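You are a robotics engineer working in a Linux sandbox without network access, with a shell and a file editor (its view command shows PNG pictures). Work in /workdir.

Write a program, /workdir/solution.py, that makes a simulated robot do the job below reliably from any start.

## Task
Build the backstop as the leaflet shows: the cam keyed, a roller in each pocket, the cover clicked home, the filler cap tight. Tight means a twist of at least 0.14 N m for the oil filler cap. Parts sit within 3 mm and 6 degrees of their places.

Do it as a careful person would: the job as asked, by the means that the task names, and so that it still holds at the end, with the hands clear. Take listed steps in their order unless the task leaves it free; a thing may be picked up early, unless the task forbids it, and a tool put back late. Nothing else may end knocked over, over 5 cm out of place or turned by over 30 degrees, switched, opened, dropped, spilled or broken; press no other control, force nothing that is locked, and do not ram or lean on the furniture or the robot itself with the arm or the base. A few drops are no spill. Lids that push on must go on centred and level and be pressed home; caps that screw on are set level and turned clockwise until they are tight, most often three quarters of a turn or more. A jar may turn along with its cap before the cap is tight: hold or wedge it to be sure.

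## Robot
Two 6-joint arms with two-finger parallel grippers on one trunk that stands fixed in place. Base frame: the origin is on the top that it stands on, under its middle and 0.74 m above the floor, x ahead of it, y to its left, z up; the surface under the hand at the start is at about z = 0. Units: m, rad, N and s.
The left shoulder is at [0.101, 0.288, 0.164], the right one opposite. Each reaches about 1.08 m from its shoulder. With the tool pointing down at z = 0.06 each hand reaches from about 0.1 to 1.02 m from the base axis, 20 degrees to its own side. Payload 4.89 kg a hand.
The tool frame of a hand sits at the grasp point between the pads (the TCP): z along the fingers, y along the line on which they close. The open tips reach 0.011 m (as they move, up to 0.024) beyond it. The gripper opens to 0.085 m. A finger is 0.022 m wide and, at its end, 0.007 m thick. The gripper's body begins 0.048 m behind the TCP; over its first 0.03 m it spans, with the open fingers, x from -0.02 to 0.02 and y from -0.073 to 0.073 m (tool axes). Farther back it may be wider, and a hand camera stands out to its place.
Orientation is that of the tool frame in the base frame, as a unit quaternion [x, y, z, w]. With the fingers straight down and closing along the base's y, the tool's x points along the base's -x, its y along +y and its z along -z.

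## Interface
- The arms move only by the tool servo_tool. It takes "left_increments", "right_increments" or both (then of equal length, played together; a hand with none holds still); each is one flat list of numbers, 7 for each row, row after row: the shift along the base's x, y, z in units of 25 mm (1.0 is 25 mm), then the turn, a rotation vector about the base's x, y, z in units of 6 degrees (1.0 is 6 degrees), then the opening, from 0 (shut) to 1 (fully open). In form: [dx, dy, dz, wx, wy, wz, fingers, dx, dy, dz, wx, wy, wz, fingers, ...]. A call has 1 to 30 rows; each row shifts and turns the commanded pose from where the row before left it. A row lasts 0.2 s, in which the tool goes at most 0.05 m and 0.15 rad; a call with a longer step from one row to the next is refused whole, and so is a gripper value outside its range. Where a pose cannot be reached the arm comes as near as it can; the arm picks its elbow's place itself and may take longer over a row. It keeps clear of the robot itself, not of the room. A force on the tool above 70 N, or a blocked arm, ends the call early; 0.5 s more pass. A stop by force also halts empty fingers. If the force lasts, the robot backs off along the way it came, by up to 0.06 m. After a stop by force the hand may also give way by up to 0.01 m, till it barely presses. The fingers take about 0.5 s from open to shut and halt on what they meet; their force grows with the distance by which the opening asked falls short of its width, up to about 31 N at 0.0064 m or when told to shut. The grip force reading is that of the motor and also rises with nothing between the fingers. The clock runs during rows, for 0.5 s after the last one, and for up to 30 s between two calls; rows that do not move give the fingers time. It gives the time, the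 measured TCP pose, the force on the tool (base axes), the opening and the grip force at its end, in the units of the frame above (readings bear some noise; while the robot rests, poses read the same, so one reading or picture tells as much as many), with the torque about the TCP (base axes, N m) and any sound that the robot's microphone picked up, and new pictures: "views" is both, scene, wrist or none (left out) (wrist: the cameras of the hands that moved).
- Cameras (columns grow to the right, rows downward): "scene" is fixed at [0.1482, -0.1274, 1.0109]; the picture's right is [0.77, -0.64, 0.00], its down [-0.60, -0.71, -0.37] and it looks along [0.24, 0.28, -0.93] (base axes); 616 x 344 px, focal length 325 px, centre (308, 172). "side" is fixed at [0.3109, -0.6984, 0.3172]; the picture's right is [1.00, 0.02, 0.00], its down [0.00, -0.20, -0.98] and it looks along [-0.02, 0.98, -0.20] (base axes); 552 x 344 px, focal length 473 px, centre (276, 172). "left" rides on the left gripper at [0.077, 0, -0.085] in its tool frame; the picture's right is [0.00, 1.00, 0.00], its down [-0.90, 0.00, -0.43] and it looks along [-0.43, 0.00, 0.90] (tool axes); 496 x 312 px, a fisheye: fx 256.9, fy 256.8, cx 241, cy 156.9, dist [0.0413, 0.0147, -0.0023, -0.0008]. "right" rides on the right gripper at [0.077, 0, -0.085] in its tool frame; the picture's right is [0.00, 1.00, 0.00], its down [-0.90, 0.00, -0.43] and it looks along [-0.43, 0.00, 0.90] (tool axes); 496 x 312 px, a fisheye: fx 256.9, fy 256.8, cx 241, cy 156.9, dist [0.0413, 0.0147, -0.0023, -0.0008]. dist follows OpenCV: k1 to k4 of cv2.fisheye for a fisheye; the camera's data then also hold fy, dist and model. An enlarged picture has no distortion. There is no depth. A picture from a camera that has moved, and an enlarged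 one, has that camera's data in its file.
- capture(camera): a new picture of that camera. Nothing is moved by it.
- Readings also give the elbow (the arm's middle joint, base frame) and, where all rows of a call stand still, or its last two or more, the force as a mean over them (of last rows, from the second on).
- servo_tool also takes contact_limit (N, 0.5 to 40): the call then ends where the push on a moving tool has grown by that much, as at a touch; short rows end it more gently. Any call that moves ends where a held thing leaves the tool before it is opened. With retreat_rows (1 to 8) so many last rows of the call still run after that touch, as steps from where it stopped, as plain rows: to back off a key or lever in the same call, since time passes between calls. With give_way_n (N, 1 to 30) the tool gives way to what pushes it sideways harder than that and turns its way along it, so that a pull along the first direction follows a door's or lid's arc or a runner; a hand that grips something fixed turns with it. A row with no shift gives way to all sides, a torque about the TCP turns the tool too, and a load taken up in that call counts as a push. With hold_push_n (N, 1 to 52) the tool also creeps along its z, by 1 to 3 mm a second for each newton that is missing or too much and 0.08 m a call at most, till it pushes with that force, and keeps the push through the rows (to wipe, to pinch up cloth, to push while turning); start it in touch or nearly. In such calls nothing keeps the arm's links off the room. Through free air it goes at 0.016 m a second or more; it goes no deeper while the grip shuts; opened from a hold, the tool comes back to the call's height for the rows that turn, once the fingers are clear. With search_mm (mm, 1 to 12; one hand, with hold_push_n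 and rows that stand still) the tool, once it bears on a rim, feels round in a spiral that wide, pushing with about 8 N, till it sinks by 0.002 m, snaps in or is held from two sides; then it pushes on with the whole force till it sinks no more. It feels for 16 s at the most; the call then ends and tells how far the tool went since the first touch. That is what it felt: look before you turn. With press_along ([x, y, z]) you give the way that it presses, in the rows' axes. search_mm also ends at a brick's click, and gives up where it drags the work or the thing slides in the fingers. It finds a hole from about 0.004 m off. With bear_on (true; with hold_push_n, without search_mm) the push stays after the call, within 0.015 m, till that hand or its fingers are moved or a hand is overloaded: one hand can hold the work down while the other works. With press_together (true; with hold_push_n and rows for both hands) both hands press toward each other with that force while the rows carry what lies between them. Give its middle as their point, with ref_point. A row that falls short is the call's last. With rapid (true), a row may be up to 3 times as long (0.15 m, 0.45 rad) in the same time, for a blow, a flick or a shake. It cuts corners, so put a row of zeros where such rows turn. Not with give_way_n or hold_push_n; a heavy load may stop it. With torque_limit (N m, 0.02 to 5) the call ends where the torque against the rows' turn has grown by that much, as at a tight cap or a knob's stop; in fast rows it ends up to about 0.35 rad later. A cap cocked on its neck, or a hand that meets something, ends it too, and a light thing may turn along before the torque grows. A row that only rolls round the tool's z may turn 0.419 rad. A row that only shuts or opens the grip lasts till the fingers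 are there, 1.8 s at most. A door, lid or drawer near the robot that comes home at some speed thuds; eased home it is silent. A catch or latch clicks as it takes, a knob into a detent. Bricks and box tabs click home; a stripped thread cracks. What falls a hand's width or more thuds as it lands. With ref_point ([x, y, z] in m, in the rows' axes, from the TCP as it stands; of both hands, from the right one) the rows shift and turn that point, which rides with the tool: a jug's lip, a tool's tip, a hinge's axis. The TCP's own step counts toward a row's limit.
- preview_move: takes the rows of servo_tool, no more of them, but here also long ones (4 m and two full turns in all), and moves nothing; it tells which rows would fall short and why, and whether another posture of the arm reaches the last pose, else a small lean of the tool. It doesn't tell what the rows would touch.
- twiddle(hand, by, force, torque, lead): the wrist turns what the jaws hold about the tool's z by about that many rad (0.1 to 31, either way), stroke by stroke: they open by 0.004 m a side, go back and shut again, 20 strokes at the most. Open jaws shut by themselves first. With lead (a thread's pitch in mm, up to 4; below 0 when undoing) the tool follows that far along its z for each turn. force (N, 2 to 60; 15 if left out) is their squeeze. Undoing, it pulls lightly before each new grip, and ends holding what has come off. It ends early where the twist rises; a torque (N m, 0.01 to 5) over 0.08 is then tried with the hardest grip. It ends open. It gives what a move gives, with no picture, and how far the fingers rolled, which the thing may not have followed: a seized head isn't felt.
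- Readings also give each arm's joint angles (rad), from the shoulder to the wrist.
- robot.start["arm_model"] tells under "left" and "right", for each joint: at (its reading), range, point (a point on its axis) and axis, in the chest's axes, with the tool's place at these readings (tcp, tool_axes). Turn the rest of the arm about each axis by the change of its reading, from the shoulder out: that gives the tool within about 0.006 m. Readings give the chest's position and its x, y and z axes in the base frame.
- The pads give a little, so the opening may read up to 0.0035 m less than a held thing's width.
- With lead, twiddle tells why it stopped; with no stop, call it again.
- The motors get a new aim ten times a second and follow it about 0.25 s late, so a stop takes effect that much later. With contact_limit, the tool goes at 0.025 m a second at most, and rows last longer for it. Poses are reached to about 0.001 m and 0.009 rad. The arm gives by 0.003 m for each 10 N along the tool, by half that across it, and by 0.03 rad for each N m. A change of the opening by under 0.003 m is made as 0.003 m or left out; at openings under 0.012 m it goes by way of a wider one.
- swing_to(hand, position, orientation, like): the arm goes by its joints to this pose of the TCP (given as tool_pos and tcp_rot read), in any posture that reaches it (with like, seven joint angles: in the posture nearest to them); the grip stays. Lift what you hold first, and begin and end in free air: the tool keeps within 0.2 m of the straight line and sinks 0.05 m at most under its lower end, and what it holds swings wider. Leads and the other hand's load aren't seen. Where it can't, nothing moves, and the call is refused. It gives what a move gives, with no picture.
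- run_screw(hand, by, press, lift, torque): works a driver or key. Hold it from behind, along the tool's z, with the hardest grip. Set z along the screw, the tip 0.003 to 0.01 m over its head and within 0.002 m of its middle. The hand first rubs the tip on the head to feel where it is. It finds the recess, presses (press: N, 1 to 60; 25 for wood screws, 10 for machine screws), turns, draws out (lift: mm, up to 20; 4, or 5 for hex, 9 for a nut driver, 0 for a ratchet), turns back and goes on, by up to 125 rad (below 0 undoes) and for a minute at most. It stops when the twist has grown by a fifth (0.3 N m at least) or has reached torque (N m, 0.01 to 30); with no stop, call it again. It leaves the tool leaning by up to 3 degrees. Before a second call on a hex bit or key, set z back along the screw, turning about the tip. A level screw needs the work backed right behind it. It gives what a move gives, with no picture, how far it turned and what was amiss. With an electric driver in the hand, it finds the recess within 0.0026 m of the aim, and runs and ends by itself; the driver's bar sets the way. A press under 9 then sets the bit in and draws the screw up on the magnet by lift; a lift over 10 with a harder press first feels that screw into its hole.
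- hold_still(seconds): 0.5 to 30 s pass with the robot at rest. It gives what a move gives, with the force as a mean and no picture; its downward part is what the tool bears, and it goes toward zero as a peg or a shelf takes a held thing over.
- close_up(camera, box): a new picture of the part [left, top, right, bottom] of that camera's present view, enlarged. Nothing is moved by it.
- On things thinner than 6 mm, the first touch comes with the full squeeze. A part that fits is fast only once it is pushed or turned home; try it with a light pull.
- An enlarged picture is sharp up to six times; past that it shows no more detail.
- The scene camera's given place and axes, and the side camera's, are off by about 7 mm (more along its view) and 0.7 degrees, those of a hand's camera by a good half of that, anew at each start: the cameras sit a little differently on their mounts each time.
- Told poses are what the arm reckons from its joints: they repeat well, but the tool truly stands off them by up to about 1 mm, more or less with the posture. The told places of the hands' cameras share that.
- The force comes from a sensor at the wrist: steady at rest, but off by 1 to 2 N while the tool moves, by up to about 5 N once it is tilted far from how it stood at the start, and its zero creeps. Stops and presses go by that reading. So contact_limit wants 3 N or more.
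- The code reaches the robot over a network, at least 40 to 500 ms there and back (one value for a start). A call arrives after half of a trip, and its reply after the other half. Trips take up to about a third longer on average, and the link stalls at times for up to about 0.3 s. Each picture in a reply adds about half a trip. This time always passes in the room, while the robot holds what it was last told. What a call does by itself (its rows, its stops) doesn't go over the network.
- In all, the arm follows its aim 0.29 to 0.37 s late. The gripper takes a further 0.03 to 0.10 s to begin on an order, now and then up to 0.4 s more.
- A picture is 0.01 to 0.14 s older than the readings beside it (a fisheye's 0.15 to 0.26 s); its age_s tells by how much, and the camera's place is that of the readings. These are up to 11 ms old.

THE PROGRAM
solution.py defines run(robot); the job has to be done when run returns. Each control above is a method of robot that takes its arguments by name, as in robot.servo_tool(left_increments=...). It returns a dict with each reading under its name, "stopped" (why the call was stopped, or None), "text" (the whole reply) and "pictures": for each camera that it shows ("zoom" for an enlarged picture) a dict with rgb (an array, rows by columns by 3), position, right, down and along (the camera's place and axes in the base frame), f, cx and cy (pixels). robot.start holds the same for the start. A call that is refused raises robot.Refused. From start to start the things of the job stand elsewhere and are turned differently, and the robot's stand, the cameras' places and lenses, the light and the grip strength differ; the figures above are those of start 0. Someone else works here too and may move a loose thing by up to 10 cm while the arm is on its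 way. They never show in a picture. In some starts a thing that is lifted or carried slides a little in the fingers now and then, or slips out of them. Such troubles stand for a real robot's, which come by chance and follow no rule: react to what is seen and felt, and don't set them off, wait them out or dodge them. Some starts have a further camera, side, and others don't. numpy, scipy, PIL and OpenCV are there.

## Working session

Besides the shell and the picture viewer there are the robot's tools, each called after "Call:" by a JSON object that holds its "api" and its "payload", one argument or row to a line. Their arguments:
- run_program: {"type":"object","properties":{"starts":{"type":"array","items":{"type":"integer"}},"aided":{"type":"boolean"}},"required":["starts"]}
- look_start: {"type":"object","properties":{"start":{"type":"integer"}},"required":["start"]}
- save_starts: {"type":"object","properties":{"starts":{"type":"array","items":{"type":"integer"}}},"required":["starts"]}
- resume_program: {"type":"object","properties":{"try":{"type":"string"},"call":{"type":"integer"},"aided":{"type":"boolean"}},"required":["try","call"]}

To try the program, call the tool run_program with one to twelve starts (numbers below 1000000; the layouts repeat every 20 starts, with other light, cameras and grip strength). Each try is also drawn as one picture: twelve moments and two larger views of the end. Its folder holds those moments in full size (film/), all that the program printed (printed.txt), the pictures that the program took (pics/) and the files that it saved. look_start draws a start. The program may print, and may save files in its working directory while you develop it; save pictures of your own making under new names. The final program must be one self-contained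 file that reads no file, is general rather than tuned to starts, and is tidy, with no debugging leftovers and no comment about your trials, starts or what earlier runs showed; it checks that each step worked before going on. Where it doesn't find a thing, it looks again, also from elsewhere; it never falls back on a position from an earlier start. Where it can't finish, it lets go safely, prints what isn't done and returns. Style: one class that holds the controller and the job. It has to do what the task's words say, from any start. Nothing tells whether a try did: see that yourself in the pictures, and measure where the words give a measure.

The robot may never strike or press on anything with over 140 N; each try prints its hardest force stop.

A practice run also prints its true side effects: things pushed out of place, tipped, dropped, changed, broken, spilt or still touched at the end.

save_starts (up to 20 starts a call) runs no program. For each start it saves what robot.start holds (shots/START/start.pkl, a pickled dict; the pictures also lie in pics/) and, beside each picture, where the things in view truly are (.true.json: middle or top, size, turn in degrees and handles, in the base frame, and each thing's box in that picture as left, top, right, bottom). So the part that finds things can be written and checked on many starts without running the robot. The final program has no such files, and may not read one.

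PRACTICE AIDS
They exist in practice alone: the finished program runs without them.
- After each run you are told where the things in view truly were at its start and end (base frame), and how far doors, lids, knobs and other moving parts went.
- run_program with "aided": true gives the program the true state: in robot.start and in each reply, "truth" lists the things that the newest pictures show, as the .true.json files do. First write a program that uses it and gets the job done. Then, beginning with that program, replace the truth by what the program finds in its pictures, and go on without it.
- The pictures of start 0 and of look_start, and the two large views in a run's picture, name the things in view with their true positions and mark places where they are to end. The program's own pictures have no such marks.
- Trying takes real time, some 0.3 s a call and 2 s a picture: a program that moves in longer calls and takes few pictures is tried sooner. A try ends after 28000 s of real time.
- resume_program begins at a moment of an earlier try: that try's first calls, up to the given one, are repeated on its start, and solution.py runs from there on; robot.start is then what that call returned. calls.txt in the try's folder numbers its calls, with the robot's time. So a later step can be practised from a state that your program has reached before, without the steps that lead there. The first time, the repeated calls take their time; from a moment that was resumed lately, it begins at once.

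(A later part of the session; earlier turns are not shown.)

```bash
cd /workdir; sed -n 330,680p dev/main.py
```

```text
        return None

    def park(self, arm, stowed=False):
        """Put the arm to its side; stowed, it is swung back, so that its shoulder clears the mat."""
        rest = Pose(arm.base + 0.37 * turn(12 * arm.side), 0.36, 0.0)
        swing = [Pose(arm.base + 0.35 * turn(angle * arm.side), 0.67, angle * arm.side)
                 for angle in range(12, 150, 16)]
        if arm.stowed and not stowed:
            self.move(arm, *swing[::-1], rest, step=0.045, swing=8.1)
        elif not arm.stowed:
            if abs(arm.pose.at - rest.at) > 0.01 or abs(arm.pose.z - rest.z) > 0.01:
                self.travel(arm, rest)
            if stowed:
                self.move(arm, *swing, step=0.045, swing=8.1)
        arm.stowed = stowed

    def make_way(self, arm, at):
        """Get the other arm out of the way of work at this place."""
        other = self.arms[arm is self.arms[0]]
        if not other.stowed:
            self.park(other, stowed=abs(at - other.base) < 0.38)
        if arm.stowed:
            self.park(arm)

    def arms_for(self, at):
        """The arms that may reach this place, the better one first."""
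        able = [arm for arm in self.arms if 0.2 < abs(at - arm.base) < 0.9]
        return sorted(able, key=lambda arm: abs(at - arm.base) + (abs(at - arm.base) < 0.255))

    # ------------------------------------------------------------------ seeing

    def camera_pose(self, arm, at, z, yaw, lean=0.0):
        """The pose that puts the camera here, its view leaning forward by `lean` from straight down."""
        x, y, height = xyz(at, z) - arm.mount[:3] @ self.camera_axes(yaw, lean)
        return Pose(x + 1j * y, height, yaw, self.CAMERA_PITCH - lean)

    @staticmethod
    def camera_axes(yaw, lean):
        return orientation(Pose(0, 0, yaw, -lean)).apply([[0, 1, 0], [-1, 0, 0], [0, 0, 1]])

    def picture(self, arm, at, z, half):
        """An enlarged picture of what lies within `half` of this point."""
        pose, lens = self.measured(arm), arm.lens
        axes = self.camera_axes(pose.yaw, self.CAMERA_PITCH - pose.tilt)
        ray = axes @ (xyz(at, z) - xyz(pose.at, pose.z)) - arm.mount[:3]
        angle = np.arctan2(np.hypot(*ray[:2]), ray[2])
        offset = lens["f"] * angle * (1 + lens["dist"][0] * angle ** 2) * np.exp(1j * np.arctan2(ray[1], ray[0]))
        size = int(lens["f"] * np.arctan(half / np.linalg.norm(ray)))
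        height, width = lens["rgb"].shape[:2]
        u = int(np.clip(lens["cx"] + offset.real, size, width - size))
        v = int(np.clip(lens["cy"] + offset.imag, size, height - size))
        shot = self.robot.close_up(camera=arm.name, box=[u - size, v - size, u + size, v + size])["pictures"]["zoom"]
        return self.make_view(arm, shot, self.reading(arm, "tool_pos"), at)

    @staticmethod
    def make_view(arm, shot, tool, at):
        rgb = shot["rgb"].astype(np.float32)
        logs = np.log(cv2.GaussianBlur(rgb, (0, 0), 1.2) + 6)
        return SimpleNamespace(
            arm=arm, at=at, tool=tool, f=shot["f"], centre=np.array([shot["cx"], shot["cy"]]) - 0.5,
            axes=Rotation.from_matrix([shot["right"], shot["down"], shot["along"]]).as_matrix(),
            image=cv2.GaussianBlur(np.sqrt(rgb + 4), (0, 0), 0.8),
            chroma=logs[..., 1] - logs[..., 0] + 1j * (logs[..., 1] - logs[..., 2]))

    def look_down(self, arm, at, half, height=0.25):
        """A picture from straight above, or None where the arm can't get there."""
        options = [[self.camera_pose(arm, at, height, yaw)] for yaw in self.yaws(arm, at, 15)[1:-1]]
        poses = self.choose(arm, options, arm.opening, 0.03)
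        if poses is None:
            return None
        self.travel(arm, poses[0])
        return self.picture(arm, at, 0.025, half)

    @staticmethod
    def project(view, points, mount=None):
        mount = view.arm.mount if mount is None else mount
        rays = (points + [0, 0, view.arm.floor] - view.tool) @ view.axes.T - mount[:3]
        rays = rays @ Rotation.from_rotvec(mount[3:]).as_matrix().T
        return view.centre + view.f * rays[..., :2] / rays[..., 2:]

    def sample(self, view, layer, places, z, outside=None):
        """The values of a layer of the picture at these places, taken to be at this height."""
        pixels = self.project(view, xyz(np.atleast_2d(places), z)).astype(np.float32)
        border = cv2.BORDER_REPLICATE if outside is None else cv2.BORDER_CONSTANT
        return cv2.remap(layer.astype(np.float32), pixels[..., 0], pixels[..., 1], cv2.INTER_LINEAR,
                         borderMode=border, borderValue=outside or 0)

    @staticmethod
    def grid(at, count, step):
        ticks = np.arange(-count, count + 1) * step
        return at + ticks[:, None] + 1j * ticks

    @staticmethod
    def is_mat(view):
        relative = view.chroma / view.arm.mat
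        return (relative.real > 0.55) & (relative.real < 1.9) & (abs(relative.imag) < 0.45)

    def mat_around(self, view, at, radius, z):
        """The share of a ring round this place that shows bare mat."""
        return self.sample(view, self.is_mat(view), at + radius * turn(np.arange(36) * 10), z, 0).mean()

    def matches(self, view, outline, at, half, step, least, angles=(0,)):
        """Where edges in the picture run along the outline: (share, place, angle), best first."""
        margin, count = int(abs(outline[:, 0]).max() / step) + 2, int(half / step)
        scores = 0
        for z in np.unique(outline[:, 2]):
            image = self.sample(view, view.image, self.grid(at, count + margin, step), z)
            slopes = (cv2.Sobel(image, cv2.CV_32F, 0, 1) + 1j * cv2.Sobel(image, cv2.CV_32F, 1, 0)) / 8
            edges = (slopes ** 2).mean(axis=2)          # squared, so dark on light counts as light on dark
            edges /= abs(edges) + max(0.01, 6 * np.median(abs(edges)))
            edges = cv2.GaussianBlur(np.dstack([edges.real, edges.imag]).astype(np.float32), (0, 0), 0.7)
            level = []
            for angle in angles:
                places, normals, _ = turned(outline[outline[:, 2] == z], angle).T
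                pattern = np.zeros((2 * margin + 1, 2 * margin + 1, 2), np.float32)
                cells = tuple(np.rint(xyz(places, 0).T[:2] / step).astype(int) + margin)
                np.add.at(pattern, cells, xyz(normals ** 2, 0)[:, :2])
                level.append(cv2.matchTemplate(edges, pattern, cv2.TM_CCORR))
            scores = scores + np.array(level) / len(outline)
        best, places = scores.max(axis=0), self.grid(at, count, step)
        peaks = (best == ndimage.maximum_filter(best, int(0.012 / step))) & (best > least)
        found = zip(best[peaks], places[peaks], np.array(angles)[scores.argmax(axis=0)][peaks])
        return sorted(found, key=lambda match: -match[0])

    def find_edges(self, view, places, normals, heights, reach):
        """The strongest edge within `reach` pixels of each point: its pixel and the outline's
        normal there, which is zero where no edge was found."""
        pixels = self.project(view, xyz(places, heights))
        along = self.project(view, xyz(places + 0.1j * MM * normals, heights)) - pixels
        across = along[:, ::-1] * [1, -1] / np.linalg.norm(along, axis=1)[:, None]
        steps = np.arange(-reach - 1, reach + 1.1, 0.5)
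        u, v = (pixels[:, None] + across[:, None] * steps[:, None]).transpose(2, 0, 1)
        profile = np.array([ndimage.map_coordinates(view.image[..., k], [v, u], order=1, mode="nearest")
                            for k in range(3)])
        slope = np.sqrt(((profile[..., 2:] - profile[..., :-2]) ** 2).mean(axis=0))
        peak = slope[:, 1:-1].argmax(axis=1) + 1
        before, top, after = (slope[np.arange(len(peak)), peak + k] for k in (-1, 0, 1))
        offset = steps[peak + 1] + np.clip(0.25 * (before - after) / np.minimum(before - 2 * top + after, -1e-9),
                                           -0.5, 0.5)
        found = (top > 0.2) & (top >= before) & (top >= after)
        return pixels + across * offset[:, None], across * found[:, None]

    def fit(self, view, outline, at, angle=0.0):
        """Refine a match on the edges: the place, the angle, and the share of points that fit."""
        places, normals, heights = outline.T
        guess = np.array([at.real, at.imag, angle])

        def laid(x):
            return complex(*x[:2]) + places * turn(x[2])

        def misses(x):
            return ((self.project(view, xyz(laid(x), heights)) - pixels) * across).sum(axis=1)

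        for reach in (4, 2.5, 1.5):
            pixels, across = self.find_edges(view, laid(guess), normals * turn(guess[2]), heights, reach)
            guess = least_squares(lambda x: np.r_[misses(x), (x - guess) * [10, 10, 0.2]], guess,
                                  loss="soft_l1", f_scale=0.5, x_scale=[MM, MM, 2]).x
        return complex(*guess[:2]), guess[2], np.mean(across.any(axis=1) & (abs(misses(guess)) < 1.2))

    def calibrate(self, arm):
        """Find how the camera really sits on this hand, and where this arm finds the housing."""
        self.make_way(arm, self.housing)
        views = []
        for yaw, lean, aside in ((90, 0, 0), (90, 20, -0.06), (0, 0, 0.07j), (0, 0, 0), (0, 0, -0.07j),
                                 (-90, 20, -0.06), (-90, 0, 0)):
            yaw *= arm.side
            x, y, z = xyz(self.housing + aside, 0.045) - 0.205 * self.camera_axes(yaw, lean)[2]
            self.travel(arm, self.camera_pose(arm, x + 1j * y, z, yaw, lean))
            views.append(self.picture(arm, self.housing, 0.045, 0.066))
        self.fit_mount(arm, views)
        return views

    def fit_mount(self, arm, views):
        places, normals, heights = self.HOUSING.T
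        rough = [max(((share, at, lift) for lift in np.arange(-12, 13, 3) * MM for share, at, _
                      in self.matches(view, self.HOUSING + [0, 0, lift], self.housing, 0.025, 0.5 * MM, 0.35)),
                     key=lambda match: match[0], default=None) for view in views]
        seen = [self.project(view, xyz(match[1] + places, heights + match[2]))
                for view, match in zip(views, rough) if match]
        views = [view for view, match in zip(views, rough) if match]
        if len(views) < 5:
            raise RuntimeError("the housing can't be made out")
        start = np.r_[arm.mount, self.housing.real, self.housing.imag, 0]

        def pixels(view, x):
            return self.project(view, xyz(complex(*x[6:8]) + places, heights + x[8]), x[:6])

        def solve(misses, guess):
            weights = np.array([100] * 3 + [300] * 3 + [0, 0, 1000])
            return least_squares(lambda x: np.concatenate(misses(x) + [(x - start) * weights]), guess,
                                 loss="soft_l1", f_scale=0.4, x_scale=MM).x

        def edge_misses(x):
            return [((pixels(view, x) - found) * across).sum(axis=1) for view, (found, across) in zip(views, edges)]

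        best = solve(lambda x: [(pixels(view, x) - at)[::10].ravel() for view, at in zip(views, seen)], start)
        for reach in (4, 3, 2, 2):
            arm.mount = best[:6]
            edges = [self.find_edges(view, complex(*best[6:8]) + places, normals, heights + best[8], reach)
                     for view in views]
            best = solve(edge_misses, best)
        fitting = [across.any(axis=1) & (abs(miss) < 1.2) for miss, (_, across) in zip(edge_misses(best), edges)]
        if np.mean(fitting) < 0.6:
            raise RuntimeError(f"the {arm.name} camera can't be calibrated")
        arm.mount, arm.housing, arm.floor = best[:6], complex(*best[6:8]), best[8]
        arm.pose = arm.pose._replace(z=arm.pose.z - arm.floor)

    def find_keyway(self, views):
        """The direction of the shaft's keyway, from the pictures taken straight above it."""
        angles = []
        for view in views:
            found = self.matches(view, self.SHAFT_KEYWAY, view.arm.housing, 0.25 * MM, 0.2 * MM, 0.4, range(0, 360, 2))
            if found:
                outline = np.vstack([self.SHAFT_KEYWAY, arc(11.35, 56, 40, 35, 325)])
                angles.append(self.fit(view, outline, *found[0][1:])[1])
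        if not angles:
            raise RuntimeError("the shaft's keyway can't be made out")
        middle = min(angles, key=lambda angle: abs(wrap(np.array(angles) - angle)).sum())
        return np.median(wrap(np.array(angles), middle))

    # ------------------------------------------------------------------ finding the parts

    def update_map(self, view):
        mat = self.sample(view, self.is_mat(view), self.places(), 0.02, outside=-9)
        self.free = np.where(mat < 0, self.free, mat > 0.5)
        return mat > 0.5

    def small_things(self, view, half):
        """Things as thin as a roller or the key, even where they touch larger ones:
        (place, length, direction)."""
        step = 0.5 * MM
        places = self.grid(view.at, int(half / step), step)
        solid = (self.sample(view, self.is_mat(view), places, 0.012, outside=0) < 0.5).astype(np.uint8)

        def opened(mask, size):
            return cv2.morphologyEx(mask, cv2.MORPH_OPEN, cv2.getStructuringElement(cv2.MORPH_ELLIPSE, (size, size)))

        thick = cv2.morphologyEx(opened(solid, 33), cv2.MORPH_CLOSE, np.ones((9, 9), np.uint8))
        labels, count = ndimage.label(opened(solid & ~cv2.dilate(thick, np.ones((3, 3), np.uint8)), 9))
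        things = []
        for label in range(1, count + 1):
            points = places[labels == label]
            direction = np.angle(np.sum((points - points.mean()) ** 2), deg=True) / 2
            local = (points - points.mean()) / turn(direction)
            length, width = np.ptp(local.real), np.ptp(local.imag)
            at = points.mean() + (local.real.max() + local.real.min()) / 2 * turn(direction)
            if 5.5 * MM < length < 42 * MM and width < 14 * MM and self.mat_around(
                    view, at, length / 2 + 4 * MM, 0.012) > 0.45:
                things.append((at, length, direction))
        return things

    def red_things(self, view, half):
        """Red patches of the cap's size that lie on the mat: their places and their points."""
        step = 0.4 * MM
        places = self.grid(view.at, int(half / step), step)
        red = self.sample(view, view.chroma.real, places, 0.022, outside=0) < -0.3
        labels, count = ndimage.label(ndimage.binary_fill_holes(red))
        things = []
        for label in range(1, count + 1):
            patch = labels == label
            at = places[patch].mean()
            if (300 < patch.sum() * (step / MM) ** 2 < 1100 and abs(places[patch] - at).max() < 26 * MM
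                    and self.mat_around(view, at, 21 * MM, 0.022) > 0.3):
                things.append((at, places[patch], places[patch & ~red]))
        return things

    def spot(self, view, half=0.2):
        """Note what may be parts in a wide picture."""
        seen = []
        for name, outline, least, radius, angles in (("cam", self.CAM_HUB, 0.6, 39 * MM, (0,)),
                                                     ("cover", self.COVER, 0.55, 46 * MM, (0,)),
                                                     ("key", self.KEY_BLOCK, 0.75, 31 * MM, range(0, 90, 10)),
                                                     ("roller", self.ROLLER_TOP, 0.8, 10 * MM, (0,))):
            seen += [(name, at, share) for share, at, _ in self.matches(view, outline, view.at, half, MM, least, angles)
                     if self.mat_around(view, at, radius, 0.02) > 0.45]
        seen += [("cap", at, 1.0) for at, _, _ in self.red_things(view, half)]
        round_tops = [at for name, at, _ in seen if name == "roller"]
        for at, length, _ in self.small_things(view, half):
            if all(abs(at - top) > 12 * MM for top in round_tops):
                seen += [("roller", at, 0.6 if 20 * MM < length < 30 * MM else 0.3),
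                         ("key", at, 0.7 if length > 30 * MM else 0.3)]
        self.sightings += [SimpleNamespace(name=name, at=at, share=share) for name, at, share in seen]

    def wide_look(self, arm, at, camera, yaw):
        self.make_way(arm, at)
        pose = self.camera_pose(arm, camera, 0.46, yaw)
        if not self.reachable(arm, [pose]):
            return None
        self.grip(arm, self.FULL_OPENING)
        self.travel(arm, pose)
        return self.picture(arm, at, 0.0, 0.185)

    def survey(self, near_bases=False):
        """Wide pictures of the mat. What lies under an arm's shoulder only the other arm sees."""
        views = []
        for arm in self.arms:
            if near_bases:
                tiles = [(0.2 - 0.33j, 0.22 - 0.24j, 0), (0.3, 0.3 + 0.07j, 90), (0.45 + 0.5j, 0.44 + 0.55j, 90)]
            else:
                tiles = [(0.42 + 0.36j, 0.44 + 0.43j, 90), (0.45 + 0.11j, 0.44 + 0.18j, 90), (0.17 + 0.11j, 0.24 + 0.18j, 90)]
            for at, camera, yaw in tiles:
                at, camera = (place if arm.side > 0 else np.conj(place) for place in (at, camera))
                views.append(self.wide_look(arm, at, camera, yaw * arm.side))
        return [view for view in views if view]

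    def search(self, name, lost_at):
        """Sightings of a part, the likeliest first. When they run out, it looks again: where the
        part was last, then all over the mat, then from other places."""
        for effort in range(5):
            if effort == 1 and lost_at:
                views = self.look_around(lost_at[-1])
            else:
                views = self.survey(near_bases=effort != 3) if effort > 1 else []
            for view in views:
                self.update_map(view)
                self.spot(view)
            least = 0.5 if effort < 3 else 0.0
            while candidates := [seen for seen in self.sightings if seen.name == name and seen.share > least]:
                best = max(candidates, key=lambda seen: round(seen.share, 1) + 0.01 * seen.at.imag)
                self.forget(name, best.at)
                yield best.at

    def forget(self, name, at):
        self.sightings = [seen for seen in self.sightings if seen.name != name or abs(seen.at - at) > 15 * MM]

    def look_around(self, at):
        for arm in self.arms_for(at):
            self.make_way(arm, at)
            self.grip(arm, self.FULL_OPENING)
            view = self.look_down(arm, at, 0.16, height=0.42)
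            if view:
                return [view]
        return []

    def measure(self, name, view, half):
        """The part nearest to the middle of a close picture, or None. Its angle is that of the cam's
        keyway or the key's side; of a part that has tipped over by `tip`, the way its top points."""
        def part(at, angle=0.0, tip=0.0, foot=0.0):
            return SimpleNamespace(name=name, at=at, angle=angle, tip=tip, foot=foot)

        found = []
        if name == "cam":
            for _, at, _ in self.matches(view, self.CAM_HUB, view.at, half, 0.4 * MM, 0.55)[:2]:
                for _, at, angle in self.matches(view, self.CAM, at, MM, 0.4 * MM, 0.55, range(0, 360, 2))[:1]:
                    at, angle, share = self.fit(view, self.CAM, at, angle)
                    if share > 0.6:
                        found.append(part(at, angle))
        elif name == "cover":
            for _, at, _ in self.matches(view, self.COVER, view.at, half, 0.4 * MM, 0.55)[:1]:
                found.append(part(self.fit(view, self.COVER, at)[0]))
        elif name == "cap":
```

```bash
cd /workdir; sed -n 680,970p dev/main.py
```

```text
        elif name == "cap":
            for at, _, lettering in self.red_things(view, half + 20 * MM):
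                if len(lettering) > 100:
                    corners = cv2.boxPoints(cv2.minAreaRect(np.float32(xyz(lettering / MM, 0)[:, :2])))
                    offset = complex(*corners.mean(axis=0)) * MM - at
                    found.append(part(at, np.angle(offset, deg=True), 41.0) if abs(offset) > 2.5 * MM else part(at))
        else:
            outline, angles = (self.KEY_TOP, range(0, 90, 5)) if name == "key" else (self.ROLLER_TOP, (0,))
            for _, at, angle in self.matches(view, outline, view.at, half, 0.25 * MM, 0.7, angles):
                at, angle, share = self.fit(view, outline, at, angle)
                on_mat = self.mat_around(view, at, 10 * MM, 0.025) > 0.45
                in_block = name == "key" and self.matches(view, arc(6.7, 16), at, 3 * MM, 0.25 * MM, 0.5)
                if share > 0.75 and (on_mat or in_block):
                    found.append(part(at, angle, foot=0.0 if on_mat else 4 * MM))
            length = 36 * MM if name == "key" else 25.5 * MM
            found += [part(at, direction, 90.0) for at, size, direction in self.small_things(view, half + 25 * MM)
                      if abs(size - length) < 3.5 * MM]
        return min(found, key=lambda part: abs(part.at - view.at), default=None)

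    def inspect(self, arm, name, at):
        """Look at a part from straight above it. Gives the part, None if it isn't there, or False if
        this arm can't look."""
        part = self.PARTS[name]
        self.make_way(arm, at)
        self.grip(arm, max(part.width + part.play, 0.06))
        for _ in range(3):
            view = self.look_down(arm, at, max(0.05, part.radius + 0.028))
            if view is None:
                return False
            self.update_map(view)
            found = self.measure(name, view, 0.025)
            if found is None or abs(found.at - at) < 6 * MM:
                break
            at = found.at
        return found

    # ------------------------------------------------------------------ handling the parts

    def holds(self, arm, part):
        return abs(self.reading(arm, "opening") - part.width) < 2.5 * MM

    def pick(self, arm, found):
        """Take an upright part from above and lift it. Tells whether it is in the hand."""
        part = self.PARTS[found.name]
        yaws = self.yaws(arm, found.at)
        if found.name == "key":
            yaws = [yaw for yaw in found.angle + 90 * np.arange(-4, 5) if yaws[0] <= yaw <= yaws[-1]]
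        if found.name == "cam":
            middle = self.heading(arm, self.housing)
            yaws = [yaw for yaw in yaws if abs(wrap(yaw + self.keyway - found.angle - middle)) < self.YAW_RANGE - 10]
        options = [[holding(part.hold, found.at, found.foot + rise, yaw) for rise in (0.025, 0)] for yaw in yaws]
        poses = self.choose(arm, options, part.width + part.play, 0.01, self.room(found.at, part.radius + 3 * MM))
        if poses is None:
            return False
        arm.opening = part.width + part.play
        self.approach(arm, poses[0])
        if self.lower(arm, poses[1].z, 6) < poses[1].z + 1.5 * MM:
            self.grip(arm, 0.0)
            if self.holds(arm, part):
                pose = self.measured(arm)
                hold = Hold(((found.at - pose.at) / turn(pose.yaw)).real, pose.z - found.foot, part.hold.tilt)
                arm.load = SimpleNamespace(name=found.name, part=part, hold=hold, angle=found.angle - pose.yaw)
                self.note_grasp(arm)
                self.shift(arm, rise=0.03, step=0.01)
                return True
            self.grip(arm, part.width + part.play)
        self.shift(arm, rise=0.04, step=0.01)
        return None

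    def note_grasp(self, arm):
        pass

    def stand_up(self, arm, found):
        raise RuntimeError("tipped part")

    def fetch(self, name, lost_at):
        """Find a part and pick it up. Gives the arm that holds it."""
        for at in self.search(name, lost_at):
            for arm in self.arms_for(at):
                found = self.inspect(arm, name, at)
                if found and found.tip:
                    found = self.stand_up(arm, found)
                if found:
                    self.forget(name, found.at)
                    found = self.pick(arm, found)
                if found:
                    return arm
                if found is None:
                    lost_at.append(at)
                    break
        raise RuntimeError(f"no {name} was found within reach")

    def let_go(self, arm, play, rise=0.03):
        self.grip(arm, arm.load.part.width + play)
        arm.load = None
        self.shift(arm, rise=rise, step=0.01)

    def insert(self, arm, at, yaw, start, seat, force):
        """Bring the held part over its place and lower it till its foot is at `seat`, feeling round
        where it bears too early. Tells whether it got there."""
        above, goal = (holding(arm.load.hold, at, foot, yaw) for foot in (start, seat))
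        for aside in (0, *(0.9 * MM * turn(yaw + np.array([0, 180, 90, 270])))):
            self.approach(arm, above._replace(at=above.at + aside))
            if not self.holds(arm, arm.load.part):
                return False
            self.note_carry(arm)
            if self.lower(arm, goal.z, force) < goal.z + 2 * MM:
                return True
            self.move(arm, arm.pose._replace(z=above.z), step=0.01)
        return False

    def note_carry(self, arm):
        pass

    def tangential_yaw(self, arm, direction):
        """The yaw nearest to the present one at which the fingers close across this direction."""
        middle = self.heading(arm, self.housing)
        yaws = [yaw for yaw in wrap(direction + np.array([0, 180]), middle) if abs(yaw - middle) < self.YAW_RANGE]
        return min(yaws, key=lambda yaw: abs(yaw - arm.pose.yaw))

    def press(self, arm, at, yaw, top, force):
        """Press with the shut fingers on something whose top should be at this height. Gives how
        much higher it is."""
        self.grip(arm, 0.0)
        self.travel(arm, Pose(at, top + 0.044, yaw))
        height = self.lower(arm, top + 0.024 - force / 2700 - 2 * MM, force) - 0.024
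        heard = self.state["text"]
        self.shift(arm, rise=0.02, step=0.01)
        return height - top, heard

    # ------------------------------------------------------------------ the job

    def get_bearings(self):
        for arm in self.arms:
            self.move(arm, arm.pose._replace(z=max(arm.pose.z, 0.36)))
        for arm in sorted(self.arms, key=lambda arm: -arm.side * arm.pose.at.imag):
            self.park(arm)
        views = self.survey()
        for arm in self.arms:
            chroma = np.concatenate([view.chroma[::8, ::8].ravel() for view in views if view.arm is arm])
            green = chroma[(chroma.real > 0.04) & (chroma.imag > 0.04)]
            arm.mat = complex(np.median(green.real), np.median(green.imag))
        found = [(share, at) for view in views for share, at, _ in self.matches(view, self.HOUSING, view.at, 0.2, MM, 0.6)
                 if self.mat_around(view, at, 25 * MM, 0.045) < 0.3 < self.mat_around(view, at, 0.095, 0.0)]
        if not found:
            raise RuntimeError("the housing wasn't found")
        self.housing = max(found, key=lambda match: match[0])[1]
        self.map_bench(views)
        from_above = [view for arm in self.arms[::-1] for view in self.calibrate(arm)[::3]]
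        self.housing = np.mean([arm.housing for arm in self.arms])
        self.keyway = self.find_keyway(from_above)
        self.map_bench(views)
        for view in views:
            self.spot(view)

    def map_bench(self, views):
        """Map the bare mat. Where it ends ahead, the leaflet's slope begins."""
        mat = np.any([self.update_map(view) for view in views], axis=0)
        mat = ndimage.binary_opening(mat, np.ones((7, 7))) | (abs(self.places() - self.housing) < 0.07)
        ends = np.where(mat, self.places().real, -1).max(axis=0)
        self.leaflet = ndimage.minimum_filter1d(np.where(ends > 0.35, ends, 0.6), 15)

    def install(self, name, place, *details):
        lost_at = []
        for _ in range(6):
            arm = self.fetch(name, lost_at)
            if place(arm, *details):
                return
            if arm.load and not self.holds(arm, arm.load.part):
                arm.load = None
                lost_at.append(arm.lost)
                continue
            raise RuntimeError(f"the {name} didn't go in")

    def place_cam(self, arm):
        yaw = wrap(self.keyway - arm.load.angle, self.heading(arm, self.housing))
        if not self.insert(arm, arm.housing, yaw, 60 * MM, 18 * MM, 8):
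            return False
        self.lower(arm, arm.pose.z - 4 * MM, 5)
        self.let_go(arm, 7 * MM)
        seated = self.CAM + [0, 0, 18 * MM]
        view = self.look_down(arm, arm.housing, 0.055)
        at, angle, share = self.fit(view, seated, *self.matches(view, seated, arm.housing, MM, 0.3 * MM, 0.0,
                                                              self.keyway + np.arange(-20, 21))[0][1:])
        print("cam", (at - arm.housing) / MM, angle - self.keyway, share)
        return share > 0.55

    def place_key(self, arm):
        direction = turn(self.keyway)
        yaw = self.tangential_yaw(arm, self.keyway)
        if not self.insert(arm, arm.housing + self.KEY_SEAT * direction, yaw, 60 * MM, 31 * MM, 5):
            return False
        self.let_go(arm, 6 * MM)
        proud, _ = self.press(arm, arm.housing + (self.KEY_SEAT + 9 * MM) * direction, yaw, 59.7 * MM, 12)
        print("key", proud / MM)
        self.stack = 60 * MM
        return proud < 2 * MM

    def place_roller(self, arm, pocket):
        direction = self.keyway + pocket
        seat = arm.housing + self.ROLLER_SEAT * turn(direction)
        inward = np.angle(arm.housing - seat, deg=True)
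        middle = self.heading(arm, self.housing)
        options = sorted((abs(skew), wrap(inward + skew, middle)) for skew in range(-20, 21, 5))
        for skew, yaw in options:
            foot = (25.4 + 0.08 * skew) * MM
            if self.reachable(arm, [holding(arm.load.hold, seat, z, yaw) for z in (0.06, foot)]):
                break
        print("pocket", pocket, skew, yaw)
        if not self.insert(arm, seat, yaw, 50 * MM, foot, 5):
            return False
        self.note_carry(arm)
        self.let_go(arm, 4 * MM)
        self.grip(arm, 0.06)
        view = self.look_down(arm, seat, 0.03)
        seated = self.ROLLER_TOP + [0, 0, 18.5 * MM]
        for score, at, _ in self.matches(view, seated, seat, 8 * MM, 0.2 * MM, 0.5)[:1]:
            at, _, share = self.fit(view, seated, at)
            print("roller", np.round((at - arm.housing) / turn(direction) / MM, 2), score, share)
            return share > 0.7
        return False

    def place_cover(self, arm):
        yaw = np.clip(arm.pose.yaw, *self.yaws(arm, self.housing)[[0, -1]])
        if not self.insert(arm, arm.housing, yaw, 60 * MM, 45.3 * MM, 10):
            return False
        self.let_go(arm, 10 * MM)
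        self.stack = 73 * MM
        proud, heard = self.press(arm, arm.housing, yaw, 71.3 * MM, 38)
        print("cover", proud / MM, "snap" in heard)
        return proud < 1.3 * MM

    def twist(self, arm):
        """The torque against a clockwise turn, at rest."""
        self.state = self.robot.hold_still(seconds=0.5)
        return self.reading(arm, "torque")[2]

    def place_cap(self, arm):
        part = arm.load.part
        first = self.heading(arm, self.housing) + 135
        if not self.insert(arm, arm.housing, first, 77 * MM, 68.5 * MM, 4):
            return False
        start = Pose(arm.housing, self.lower(arm, arm.pose.z - 4 * MM, 4) - 2.5 * MM, first)
        self.stack = 93 * MM
        near_end = False
        for stroke in range(12):
            if stroke:
                self.grip(arm, part.width + 10 * MM)
                self.move(arm, arm.pose._replace(z=start.z + 6 * MM), start._replace(z=start.z + 6 * MM), swing=22)
                for rise in (3 * MM, 0):
                    self.trim(arm, 0.7)
                    self.move(arm, *[start._replace(z=start.z + rise)] * 2)
            zero = np.mean([self.twist(arm) for _ in range(3)])
            self.grip(arm, 0.0)
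            self.shift(arm, rise=-2.7 * MM)
            top = self.measured(arm).z
            if near_end:
                twists = []
                for _ in range(7):
                    self.shift(arm, yaw=-4.0, swing=1.5)
                    twists.append(self.twist(arm) - zero)
                print("cap twists", np.round(twists, 2), round(zero, 3), self.reading(arm, "ft_force"))
                if np.mean(twists[-4:]) > 0.145:
                    break
                near_end = False
            else:
                near_end = self.shift(arm, yaw=-270, swing=9.1, torque_limit=0.07)
                near_end = near_end or self.twist(arm) - zero > 0.11
                print("cap", round(top / MM, 1), round((top - self.measured(arm).z) / MM, 1), round(first - arm.pose.yaw), self.reading(arm, "torque"), self.reading(arm, "ft_force"))
        self.let_go(arm, 10 * MM)
        print("cap top", self.press(arm, arm.housing, arm.pose.yaw, 86.8 * MM, 30)[0] / MM)
        return True

    def run(self):
        self.get_bearings()
        self.install("cam", self.place_cam)
        self.install("key", self.place_key)
        for pocket in self.POCKETS:
            self.install("roller", self.place_roller, pocket)
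        self.install("cover", self.place_cover)
        self.install("cap", self.place_cap)
        for arm in self.arms:
            self.park(arm)


def run(robot):
    BackstopBuilder(robot).run()
```

```bash
cd /workdir; cat dev/wrap.py; cat dev/mk.sh; cat dev/res.py; cat dev/off2.py; cat dev/tr.py; cat dev/x2.py; ls runs | tail -30
```

```text
import pickle, time, traceback, zlib, base64
RESUME = None
def SCRIPT(b): b.run()
np.set_printoptions(precision=2, suppress=True, linewidth=200)
_print = print
LOG = open('log.txt', 'w'); TRACE = open('trace.txt', 'w')
def print(*a, **k):
    _print(*a, **k, file=LOG); LOG.flush()

class Spy:
    def __init__(s, robot):
        s.r = robot; s.start = robot.start; s.Refused = robot.Refused; s.n = 0; s.truth = None; s.last = 'left'
    def __getattr__(s, name):
        f = getattr(s.r, name)
        def call(**k):
            s.n += 1
            o = f(**k)
            if name not in ('preview_move', 'close_up'):
                for h in ('left', 'right'):
                    if h + '_increments' in k or (name != 'servo_tool' and h == s.last):
                        s.last = h; a = [x for x in s.b.arms if x.name == h][0]
                        rot = (Rotation.from_quat(o[h + '_tcp_rot']) * a.aim[1].inv()).as_rotvec(degrees=True)
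                        _print(s.n, f"{o['clock']:.1f}", name[:5], h[0], len(k.get(h + '_increments', [])) // 7, {x: y for x, y in k.items() if 'incr' not in x}, 'aim', a.aim[0] * 1000, round(a.pose.yaw, 1), round(a.pose.tilt, 1),
                               'err', (np.array(o[h + '_tool_pos']) - a.aim[0]) * 1000, rot, 'F', o[h + '_ft_force'], 'T', o[h + '_torque'], 'o', o[h + '_opening'], 'STOP' if o['stopped'] else '', file=TRACE); TRACE.flush()
            if o.get('truth'): s.truth = o['truth']
            if o.get('stopped') and 'as much as was asked' not in o['stopped']: print(f"   [{s.n}] {o.get('clock')} STOP {name}: {str(o['stopped'])[:90]}")
            for line in o['text'].split('\n'):
                if 'heard' in line: print(f"   [{s.n}] {line[:150]}")
            if name == 'preview_move' and 'fall short' in o['text']: print(f"   [{s.n}] preview: {o['text'][:160]!r}")
            return o
        return call

def c(z): return f"({z.real*1000:.1f},{z.imag*1000:.1f})"

class Debug(BackstopBuilder):
    views = []; tag = ''
    def say(s, *a): print(f"[{s.robot.n}] t={s.state['clock']:.0f}", *a)
    def make_view(s, arm, shot, tool, at):
        v = BackstopBuilder.make_view(arm, shot, tool, at)
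        s.views.append(dict(shot, hand=arm.name, tool_pos=tool, at=at, mount=arm.mount.copy(), floor=arm.floor, mat=arm.mat, tag=s.tag, n=s.robot.n,
                            housing=arm.housing, hold=arm.load and tuple(arm.load.hold), pose=tuple(s.measured(arm)), keyway=s.keyway, truth=s.robot.truth, opening=float(s.reading(arm, 'opening'))))
        return v
    def calibrate(s, arm):
        s.tag = 'housing'; m = arm.mount.copy(); v = super().calibrate(arm)
        s.say('calib', arm.name, (arm.mount - m) * 1000, c(arm.housing), round(arm.floor * 1000, 2)); return v
    def wide_look(s, *a):
        s.tag = 'survey'; return super().wide_look(*a)
    def get_bearings(s):
        super().get_bearings(); s.say('keyway', round(s.keyway, 2), [(x.name, c(x.at), round(float(x.share), 2)) for x in s.sightings if x.share > .5])
    def inspect(s, arm, name, at):
        s.tag = name; f = super().inspect(arm, name, at); s.tag = name + '_after'
        s.say('inspect', arm.name, name, c(at), '->', f and (c(f.at), round(float(f.angle), 1), f.tip, f.foot)); return f
    def pick(s, arm, found):
        r = super().pick(arm, found); s.say('pick', found.name, r, 'yaw', round(arm.pose.yaw), 'open', s.reading(arm, 'opening')); return r
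    def insert(s, arm, *a, **k):
        r = super().insert(arm, *a, **k); s.say('insert', r, 'z', round(s.measured(arm).z * 1000, 1), 'open', s.reading(arm, 'opening'), 'F', s.reading(arm, 'ft_force')); return r
    def install(s, name, *a):
        s.checkpoint()
        s.say('install', name); return super().install(name, *a)
    def checkpoint(s):
        d = {k: v for k, v in s.__dict__.items() if k not in ('robot', 'state')}
        d['arms'] = [SimpleNamespace(**dict(vars(a), pose=tuple(a.pose), lens=dict(a.lens, rgb=np.zeros_like(a.lens['rgb'])))) for a in s.arms]
        try: pickle.dump(d, open(f'state_{s.robot.n}.pkl', 'wb'))
        except Exception as e: print('no checkpoint', e)
    def snap(s, arm, tag):
        old, s.tag = s.tag, tag; p = s.measured(arm)
        s.picture(arm, p.at + arm.load.hold.ahead * turn(p.yaw), p.z - arm.load.hold.below + 0.02, 0.045); s.tag = old
    def note_grasp(s, arm): s.snap(arm, 'grasp_' + arm.load.name)
    def note_carry(s, arm): s.snap(arm, 'carry_' + arm.load.name)

def run(robot):
    spy = Spy(robot)
    if RESUME:
        b = Debug.__new__(Debug); b.robot = spy; b.state = robot.start; b.__dict__.update(pickle.loads(zlib.decompress(base64.b64decode(RESUME)))); spy.n = RESUME_N
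        for a in b.arms: a.pose = Pose(*a.pose)
    else:
        b = Debug(spy)
    spy.b = b
    try:
        SCRIPT(b)
    except Exception:
        print(traceback.format_exc()); _print(traceback.format_exc()[-90:])
    finally:
        b.say('end'); pickle.dump(dict(views=b.views), open('data.pkl', 'wb'))
#!/bin/bash
cd /workdir; cat dev/main.py ${1:-dev/wrap.py} > solution.py; python -m py_compile solution.py && echo built
"""res.py run call 'code' : build solution.py that resumes from the state saved at that call"""
import sys,zlib,base64,textwrap
run,n,code=sys.argv[1:4]
blob=base64.b64encode(zlib.compress(open(f'/workdir/runs/{run}/state_{n}.pkl','rb').read())).decode()
if code.endswith('.py'): code=open(code).read()
else: code='def SCRIPT(b):\n'+textwrap.indent(code,'    ')
open('/workdir/solution.py','w').write(open('/workdir/dev/main.py').read()+open('/workdir/dev/wrap.py').read()+f'\nRESUME={blob!r}\nRESUME_N={n}\n'+code+'\n')
print('built',len(blob))
"""load debug-run views"""
import sys,pickle,glob,time; sys.path.insert(0,'/workdir/dev')
from main import *
from mont import mont
np.set_printoptions(precision=2,suppress=True,linewidth=200)
def load(run):
    run=run if run.startswith('/') else '/workdir/runs/'+run
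    d=pickle.load(open(run+'/data.pkl','rb')); s=int(run.split('start')[-1])%20
    st=pickle.load(open(f'/workdir/shots/{s}/start.pkl','rb'))
    b=BackstopBuilder(SimpleNamespace(start=st)); A={a.name:a for a in b.arms}; views=[]
    for v in d['views']:
        a=A[v['hand']]
        if v['housing'] is not None: a.mount,a.floor,a.housing,a.mat=v['mount'],v['floor'],v['housing'],v['mat']; b.housing=v['housing']; b.keyway=v['keyway']
        w=b.make_view(a,v,np.array(v['tool_pos']),v['at']); w.tag=v['tag']; w.rgb=v['rgb']; w.raw=v; w.n=v['n']; views.append(w)
    return b,views
def bgr(v): return cv2.cvtColor(v.rgb,cv2.COLOR_RGB2BGR)
def draw(b,v,outline,at,angle=0,im=None,col=(0,0,255)):
    im=bgr(v) if im is None else im
    for p in b.project(v,xyz(at+outline[:,0]*turn(angle),outline[:,2])): cv2.circle(im,tuple(np.rint(p*8).astype(int)),8,col,-1,shift=3)
    return im
import re,numpy as np,glob
def load(f):
    R=[]
    for l in open(f):
        v=[np.array(x.replace(',',' ').split(),float) for x in re.findall(r'\[([^\]]*)\]',l)]
        w=l.split(); m=re.search(r'\] (\S+) (\S+) err',l)
        R.append(dict(n=int(w[0]),t=float(w[1]),kind=w[2],h=w[3],rows=int(w[4]),opt=re.search(r'\{.*\}',l).group(),aim=v[-5],err=v[-4],rot=v[-3],F=v[-2],T=v[-1],yaw=float(m[1]),tilt=float(m[2]),stop='STOP' in l,o=float(l.split(' o ')[1].split()[0])))
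    return R
def line(r): return f"{r['n']} {r['kind'][0]}{r['h']}{r['rows']} {re.sub('[^a-z0-9. ]','',r['opt'])[:1]}{re.sub('[^0-9. ]','',r['opt'])} z{r['aim'][2]+r['err'][2]:.1f} y{r['yaw']:.0f} e{np.round(r['err'],1)} F{r['F']} T{r['T']} o{r['o']*1000:.1f}"+(' STOP' if r['stop'] else '')
if __name__=='__main__':
    import sys
    for r in load(f'/workdir/runs/{sys.argv[1]}/trace.txt'):
        if int(sys.argv[2])<=r['n']<=int(sys.argv[3]): print(re.sub(' +',' ',line(r)))

def SCRIPT(b):
    for arm in b.arms: b.move(arm, arm.pose._replace(z=0.36))
    for arm in b.arms: b.park(arm)
    T = b.robot.start['truth']; b.leaflet[:] = 0.5
    rollers = sorted([complex(*t['centre'][:2]) for t in T if 'roller' in t['name']], key=lambda p: abs(p - (0.33 - 0.2j)))
    cam = [complex(*t['centre'][:2]) for t in T if 'cam' in t['name']][0]
    for name, arm, at, hold in (('cam', b.arms[0], cam, Hold(0, 0.043, 0)), ('roller', b.arms[1], rollers[0], Hold(0, 0.03, 0)), ('roller', b.arms[1], rollers[1], Hold(0, 0.03, 0)), ('roller', b.arms[1], rollers[2], Hold(0, 0.03, 0))):
        part = b.PARTS[name]; arm.opening = part.width + part.play
        b.travel(arm, holding(hold, at, 0.06, 0)); b.lower(arm, hold.below, 6); b.grip(arm, 0.0)
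        arm.load = SimpleNamespace(name=name, part=part, hold=hold, angle=0); b.note_grasp(arm)
        print(name, b.reading(arm, 'opening'), b.reading(arm, 'grip_force'))
        b.shift(arm, rise=0.07, step=0.01)
        for k in range(4):
            if not b.holds(arm, part): break
            b.move(arm, holding(hold, at + (0.15j * -arm.side if k % 2 == 0 else 0), 0.07, 0), step=0.015); b.note_carry(arm)
        if b.holds(arm, part): print('down', b.lower(arm, hold.below - 0.002, 4) - hold.below)
        b.let_go(arm, 0.012, rise=0.08)
        if name == 'cam': b.park(arm)
016_start90
017_start7
018_start0
018_start1
019_start1
019_start107
019_start22
019_start43
019_start64
019_start85
020_start107
020_start22
020_start43
021_start21
021_start22
021_start43
022_start21
023_start204
023_start205
023_start206
023_start210
023_start211
023_start212
023_start213
023_start214
023_start215
023_start216
024_start204
024_start211
024_start213
```

```bash
cd /workdir/runs; for r in 024_*; do echo == $r; cat $r/log.txt | cut -c1-170; done; ls 023_start205; cat 023_start205/printed.txt | head -20; cat ../dev/t25.py
```

```text
== 024_start204
cam 0.04 36.8
down -0.0007999999999999952
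roller 0.0116 36.5
down 0.005299999999999999
roller 0.0116 36.7
down 0.0017000000000000001
roller 0.012 36.8
down -0.0001999999999999988
[76] t=153 end
== 024_start211
cam 0.0396 41.0
down -9.999999999999593e-05
roller 0.0115 40.6
   [34] 67.6 STOP servo_tool: stopped in row 4 (right hand): the held thing left the tool; the commanded pose is now the
roller 0.0115 40.7
down -0.0001999999999999988
roller 0.012 40.7
down -0.0003999999999999976
[71] t=135 end
== 024_start213
cam 0.0397 34.3
   [12] 23.8 STOP servo_tool: stopped in row 7 (left hand): the held thing left the tool; the commanded pose is now the 
roller 0.0122 35.0
down -0.0002999999999999982
roller 0.0122 35.0
down 0.0
roller 0.0122 35.1
down -0.0005999999999999998
[67] t=131 end
calls.txt
data.pkl
film
film.png
log.txt
pics
printed.txt
solution.py
state_112.pkl
state_140.pkl
state_170.pkl
state_200.pkl
state_236.pkl
state_273.pkl
state_354.pkl
state_389.pkl
state_82.pkl
trace.txt
y", line 753, in stand_up
    raise RuntimeError("tipped part")
RuntimeError: tipped part

from off2 import *
B=BackstopBuilder
OUT={'cam':np.vstack([B.CAM_HUB,B.CAM_KEYWAY]),'roller':B.ROLLER_TOP,'cover':np.vstack([arc(6.3,27,24),arc(25.6,27)]),'key':square(3.5,36,8)[8*0:],'cap':arc(13.6,23,48)}
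for run in sorted(glob.glob('/workdir/runs/02[13]_start*')):
    b,V=load(run); out=[]; g=None
    for v in V:
        if not v.tag.startswith(('grasp','carry')): continue
        name=v.tag[6:]; p=Pose(*v.raw['pose']); h=Hold(*v.raw['hold'])
        at=p.at+h.ahead*turn(p.yaw); o=OUT[name]+[0,0,p.z-h.below]
        ang=(p.yaw,) if name!='cam' else range(0,360,3)
        m=b.matches(v,o,at,7*MM,0.25*MM,0.2,ang)
        if m: a,an,sh=b.fit(v,o,*m[0][1:]); d=(a-at)/turn(p.yaw)/MM
        else: d,sh=99,0
        if v.tag.startswith('grasp'): g=d; out.append(f'|{name[:3]} {d.real:.1f}'+(f'?{sh:.1f}' if sh<.7 else ''))
        else: out.append(f'{(d-g).real:+.1f}'+(f'?{sh:.1f}' if sh<.7 else '')+(f'<{v.n}>' if abs(d-g)>0.7 else ''))
    print(run[-3:],' '.join(out))
```

```bash
cd /workdir/runs; for r in 023_start205 023_start211 023_start213; do echo == $r; grep -v "preview" $r/log.txt | cut -c1-190 | grep -v "^  File\|^    " | tail -42; done
```

```text
== 023_start205
pocket 36 0 34.35972674232928
[162] t=251 insert True z 71.4 open 0.0116 F [-0.3  1.5  1.5]
roller (28.8-2.71j) 0.9412259 1.0
[170] t=259 install roller
[175] t=264 inspect left roller (524.0,2.0) -> ('(524.3,0.9)', -0.0, 0.0, 0.0)
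[186] t=278 pick roller True yaw 35 open 0.012
pocket 108 0 106.35972674232931
[192] t=288 insert True z 70.6 open 0.012 F [-1.4  1.4  0.3]
roller (28.56-0.41j) 0.9492904 1.0
[200] t=296 install roller
[207] t=310 inspect right roller (399.0,-5.0) -> ('(400.5,-5.5)', -0.0, 0.0, 0.0)
[218] t=325 pick roller True yaw -49 open 0.012
pocket 180 0 178.35972674232926
[228] t=343 insert True z 71.5 open 0.012 F [ 1.  -1.   0.2]
roller (28.73-0.53j) 0.9183825 1.0
[236] t=351 install roller
[246] t=377 inspect left roller (154.0,-217.0) -> ('(153.7,-216.8)', 0.0, 0.0, 0.0)
[257] t=391 pick roller True yaw -5 open 0.012
pocket 252 0 -109.64027325767074
[265] t=404 insert True z 70.1 open 0.012 F [ 0.  -1.   0.2]
roller (29.03-0.26j) 0.8215025 0.96875
[273] t=412 install roller
[278] t=418 inspect left roller (248.4,189.5) -> None
[324] t=503 inspect right roller (346.0,-41.0) -> ('(348.1,-42.6)', -0.0, 0.0, 0.0)
[336] t=525 pick roller True yaw 176 open 0.012
pocket 324 0 -37.64027325767068
[346] t=543 insert True z 70.6 open 0.012 F [-1.1  0.7  0.2]
roller (28.67-1.4j) 0.86101854 1.0
[354] t=551 install cover
[363] t=571 inspect left cover (351.0,301.0) -> ('(351.5,300.2)', 0.0, 0.0, 0.0)
[374] t=586 pick cover True yaw -7 open 0.0528
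[382] t=597 insert True z 78.3 open 0.0528 F [-0.1 -1.  -0.4]
   [388] heard: snap
cover -0.6946960126725799 True
[389] t=609 install cap
[394] t=614 inspect left cap (226.0,37.8) -> ('(225.9,35.2)', 0.0, 0.0, 0.0)
[402] t=626 pick cap None yaw -13 open 0.0416
[412] t=639 inspect left cap (181.9,89.1) -> ('(180.7,90.1)', -54.1, 41.0, 0.0)
Traceback (most recent call last):
RuntimeError: tipped part

[412] t=639 end
== 023_start211
cam (-0.38784060989960345-0.24147851255955366j) -0.4084753310617941 1.0
[108] t=167 install key
[115] t=181 inspect right key (370.0,-116.0) -> None
[122] t=192 inspect left key (379.0,165.0) -> ('(379.9,165.0)', -0.1, 0.0, 0.004)
[133] t=206 pick key True yaw 0 open 0.0079
[138] t=213 insert True z 82.3 open 0.0079 F [-0.5  0.6  0. ]
key 0.20954081362461324
[145] t=224 install roller
[150] t=229 inspect left roller (367.0,194.0) -> ('(368.0,193.8)', 0.0, 0.0, 0.0)
[158] t=240 pick roller True yaw -71 open 0.012
pocket 36 0 34.63896370580905
[167] t=253 insert True z 70.4 open 0.012 F [-1.8  1.5  1.1]
roller (28.91-0.49j) 0.93567324 1.0
[175] t=260 install roller
[182] t=272 inspect right roller (163.0,-137.0) -> ('(162.7,-136.6)', -0.0, 0.0, 0.0)
[193] t=285 pick roller True yaw 4 open 0.0079
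pocket 108 0 106.63896370580909
   [195] 285.8 STOP servo_tool: stopped in row 1 (right hand): the held thing left the tool; the commanded pose is now the
[196] t=287 insert False z 78.3 open 0.0 F [ 0.3  0.3 -1.5]
[201] t=293 inspect right roller (366.0,-168.0) -> ('(366.2,-167.3)', -0.0, 0.0, 0.0)
[212] t=307 pick roller True yaw -58 open 0.012
pocket 108 0 106.63896370580909
[221] t=322 insert True z 70.5 open 0.012 F [ 0.9 -1.5 -0.3]
roller (28.99-1.31j) 0.7001735 0.90625
[229] t=329 install roller
[234] t=334 inspect right roller (321.0,-205.0) -> ('(320.0,-204.2)', 0.0, 0.0, 0.0)
[244] t=349 pick roller True yaw 7 open 0.012
pocket 180 0 178.6389637058091
[252] t=363 insert True z 70.4 open 0.012 F [ 0.3 -0.9 -0.7]
roller (28.52-1.04j) 0.95571196 1.0
[260] t=371 install roller
[265] t=376 inspect right roller (426.0,-207.0) -> ('(426.0,-206.4)', 0.0, 0.0, 0.0)
[276] t=389 pick roller True yaw 152 open 0.0115
pocket 252 0 -109.36103629419091
   [278] 393.4 STOP servo_tool: stopped in row 20 (right hand): the held thing left the tool; the commanded pose is now th
[279] t=394 insert False z 115.2 open 0.0 F [ 1.  -1.1 -0.6]
[286] t=407 inspect left roller (46.1,11.8) -> None
[334] t=494 inspect right roller (159.0,-118.0) -> ('(157.5,-118.7)', -73.3, 90.0, 0.0)
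Traceback (most recent call last):
RuntimeError: tipped part

[334] t=494 end
== 023_start213
[99] t=152 pick cam True yaw -94 open 0.04
[108] t=169 insert True z 61.1 open 0.04 F [-0.2 -0.4 -2.6]
cam (-0.0313607862946208-0.3858146751078845j) 0.1345527770876629 0.9851485148514851
[115] t=177 install key
[120] t=182 inspect left key (429.0,216.0) -> ('(429.4,214.9)', 0.0, 0.0, 0.004)
[131] t=196 pick key True yaw 90 open 0.008
[139] t=209 insert True z 81.9 open 0.008 F [-0.6 -0.3  0.7]
key 0.5336765727108269
[146] t=219 install roller
[151] t=225 inspect left roller (510.0,214.0) -> ('(509.4,213.5)', 0.0, 0.0, 0.0)
[157] t=234 pick roller None yaw -4 open 0.0218
[164] t=246 inspect right roller (221.0,-57.0) -> ('(220.7,-57.0)', 0.0, 0.0, 0.0)
[174] t=258 pick roller True yaw 7 open 0.0115
pocket 36 0 34.417794198372825
[183] t=269 insert True z 71.6 open 0.0115 F [ 0.1 -1.5  0.1]
roller (28.55-1.25j) 0.9384934 1.0
[191] t=277 install roller
[196] t=283 inspect right roller (136.0,-166.0) -> ('(136.1,-165.1)', -0.0, 0.0, 0.0)
[205] t=294 pick roller True yaw 33 open 0.0122
pocket 108 0 106.41779419837289
[215] t=308 insert True z 72.1 open 0.0122 F [0.5 0.2 0.1]
roller (28.54-0.98j) 0.93941736 1.0
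[223] t=315 install roller
[228] t=321 inspect right roller (436.0,-200.0) -> ('(435.8,-199.1)', 0.0, 0.0, 0.0)
[236] t=331 pick roller True yaw 108 open 0.0122
pocket 180 0 178.4177941983729
[243] t=341 insert True z 70.3 open 0.0122 F [1.9 1.2 1. ]
roller (28.47-0.94j) 0.94286335 1.0
[251] t=349 install roller
[256] t=355 inspect right roller (380.0,-225.0) -> ('(379.9,-223.8)', 0.0, 0.0, 0.0)
[264] t=365 pick roller True yaw 151 open 0.0115
pocket 252 0 -109.58220580162717
   [266] 371.3 STOP servo_tool: stopped in row 27 (right hand): the held thing left the tool; the commanded pose is now th
[267] t=372 insert False z 114.9 open 0.0 F [ 0.9 -1.2 -1. ]
[274] t=384 inspect left roller (351.0,263.8) -> None
[279] t=389 inspect left roller (345.3,209.2) -> None
[289] t=400 inspect left roller (459.3,64.0) -> None
[332] t=484 inspect right roller (385.2,-66.6) -> ('(385.4,-66.9)', -52.6, 90.0, 0.0)
Traceback (most recent call last):
RuntimeError: tipped part

[332] t=484 end
```

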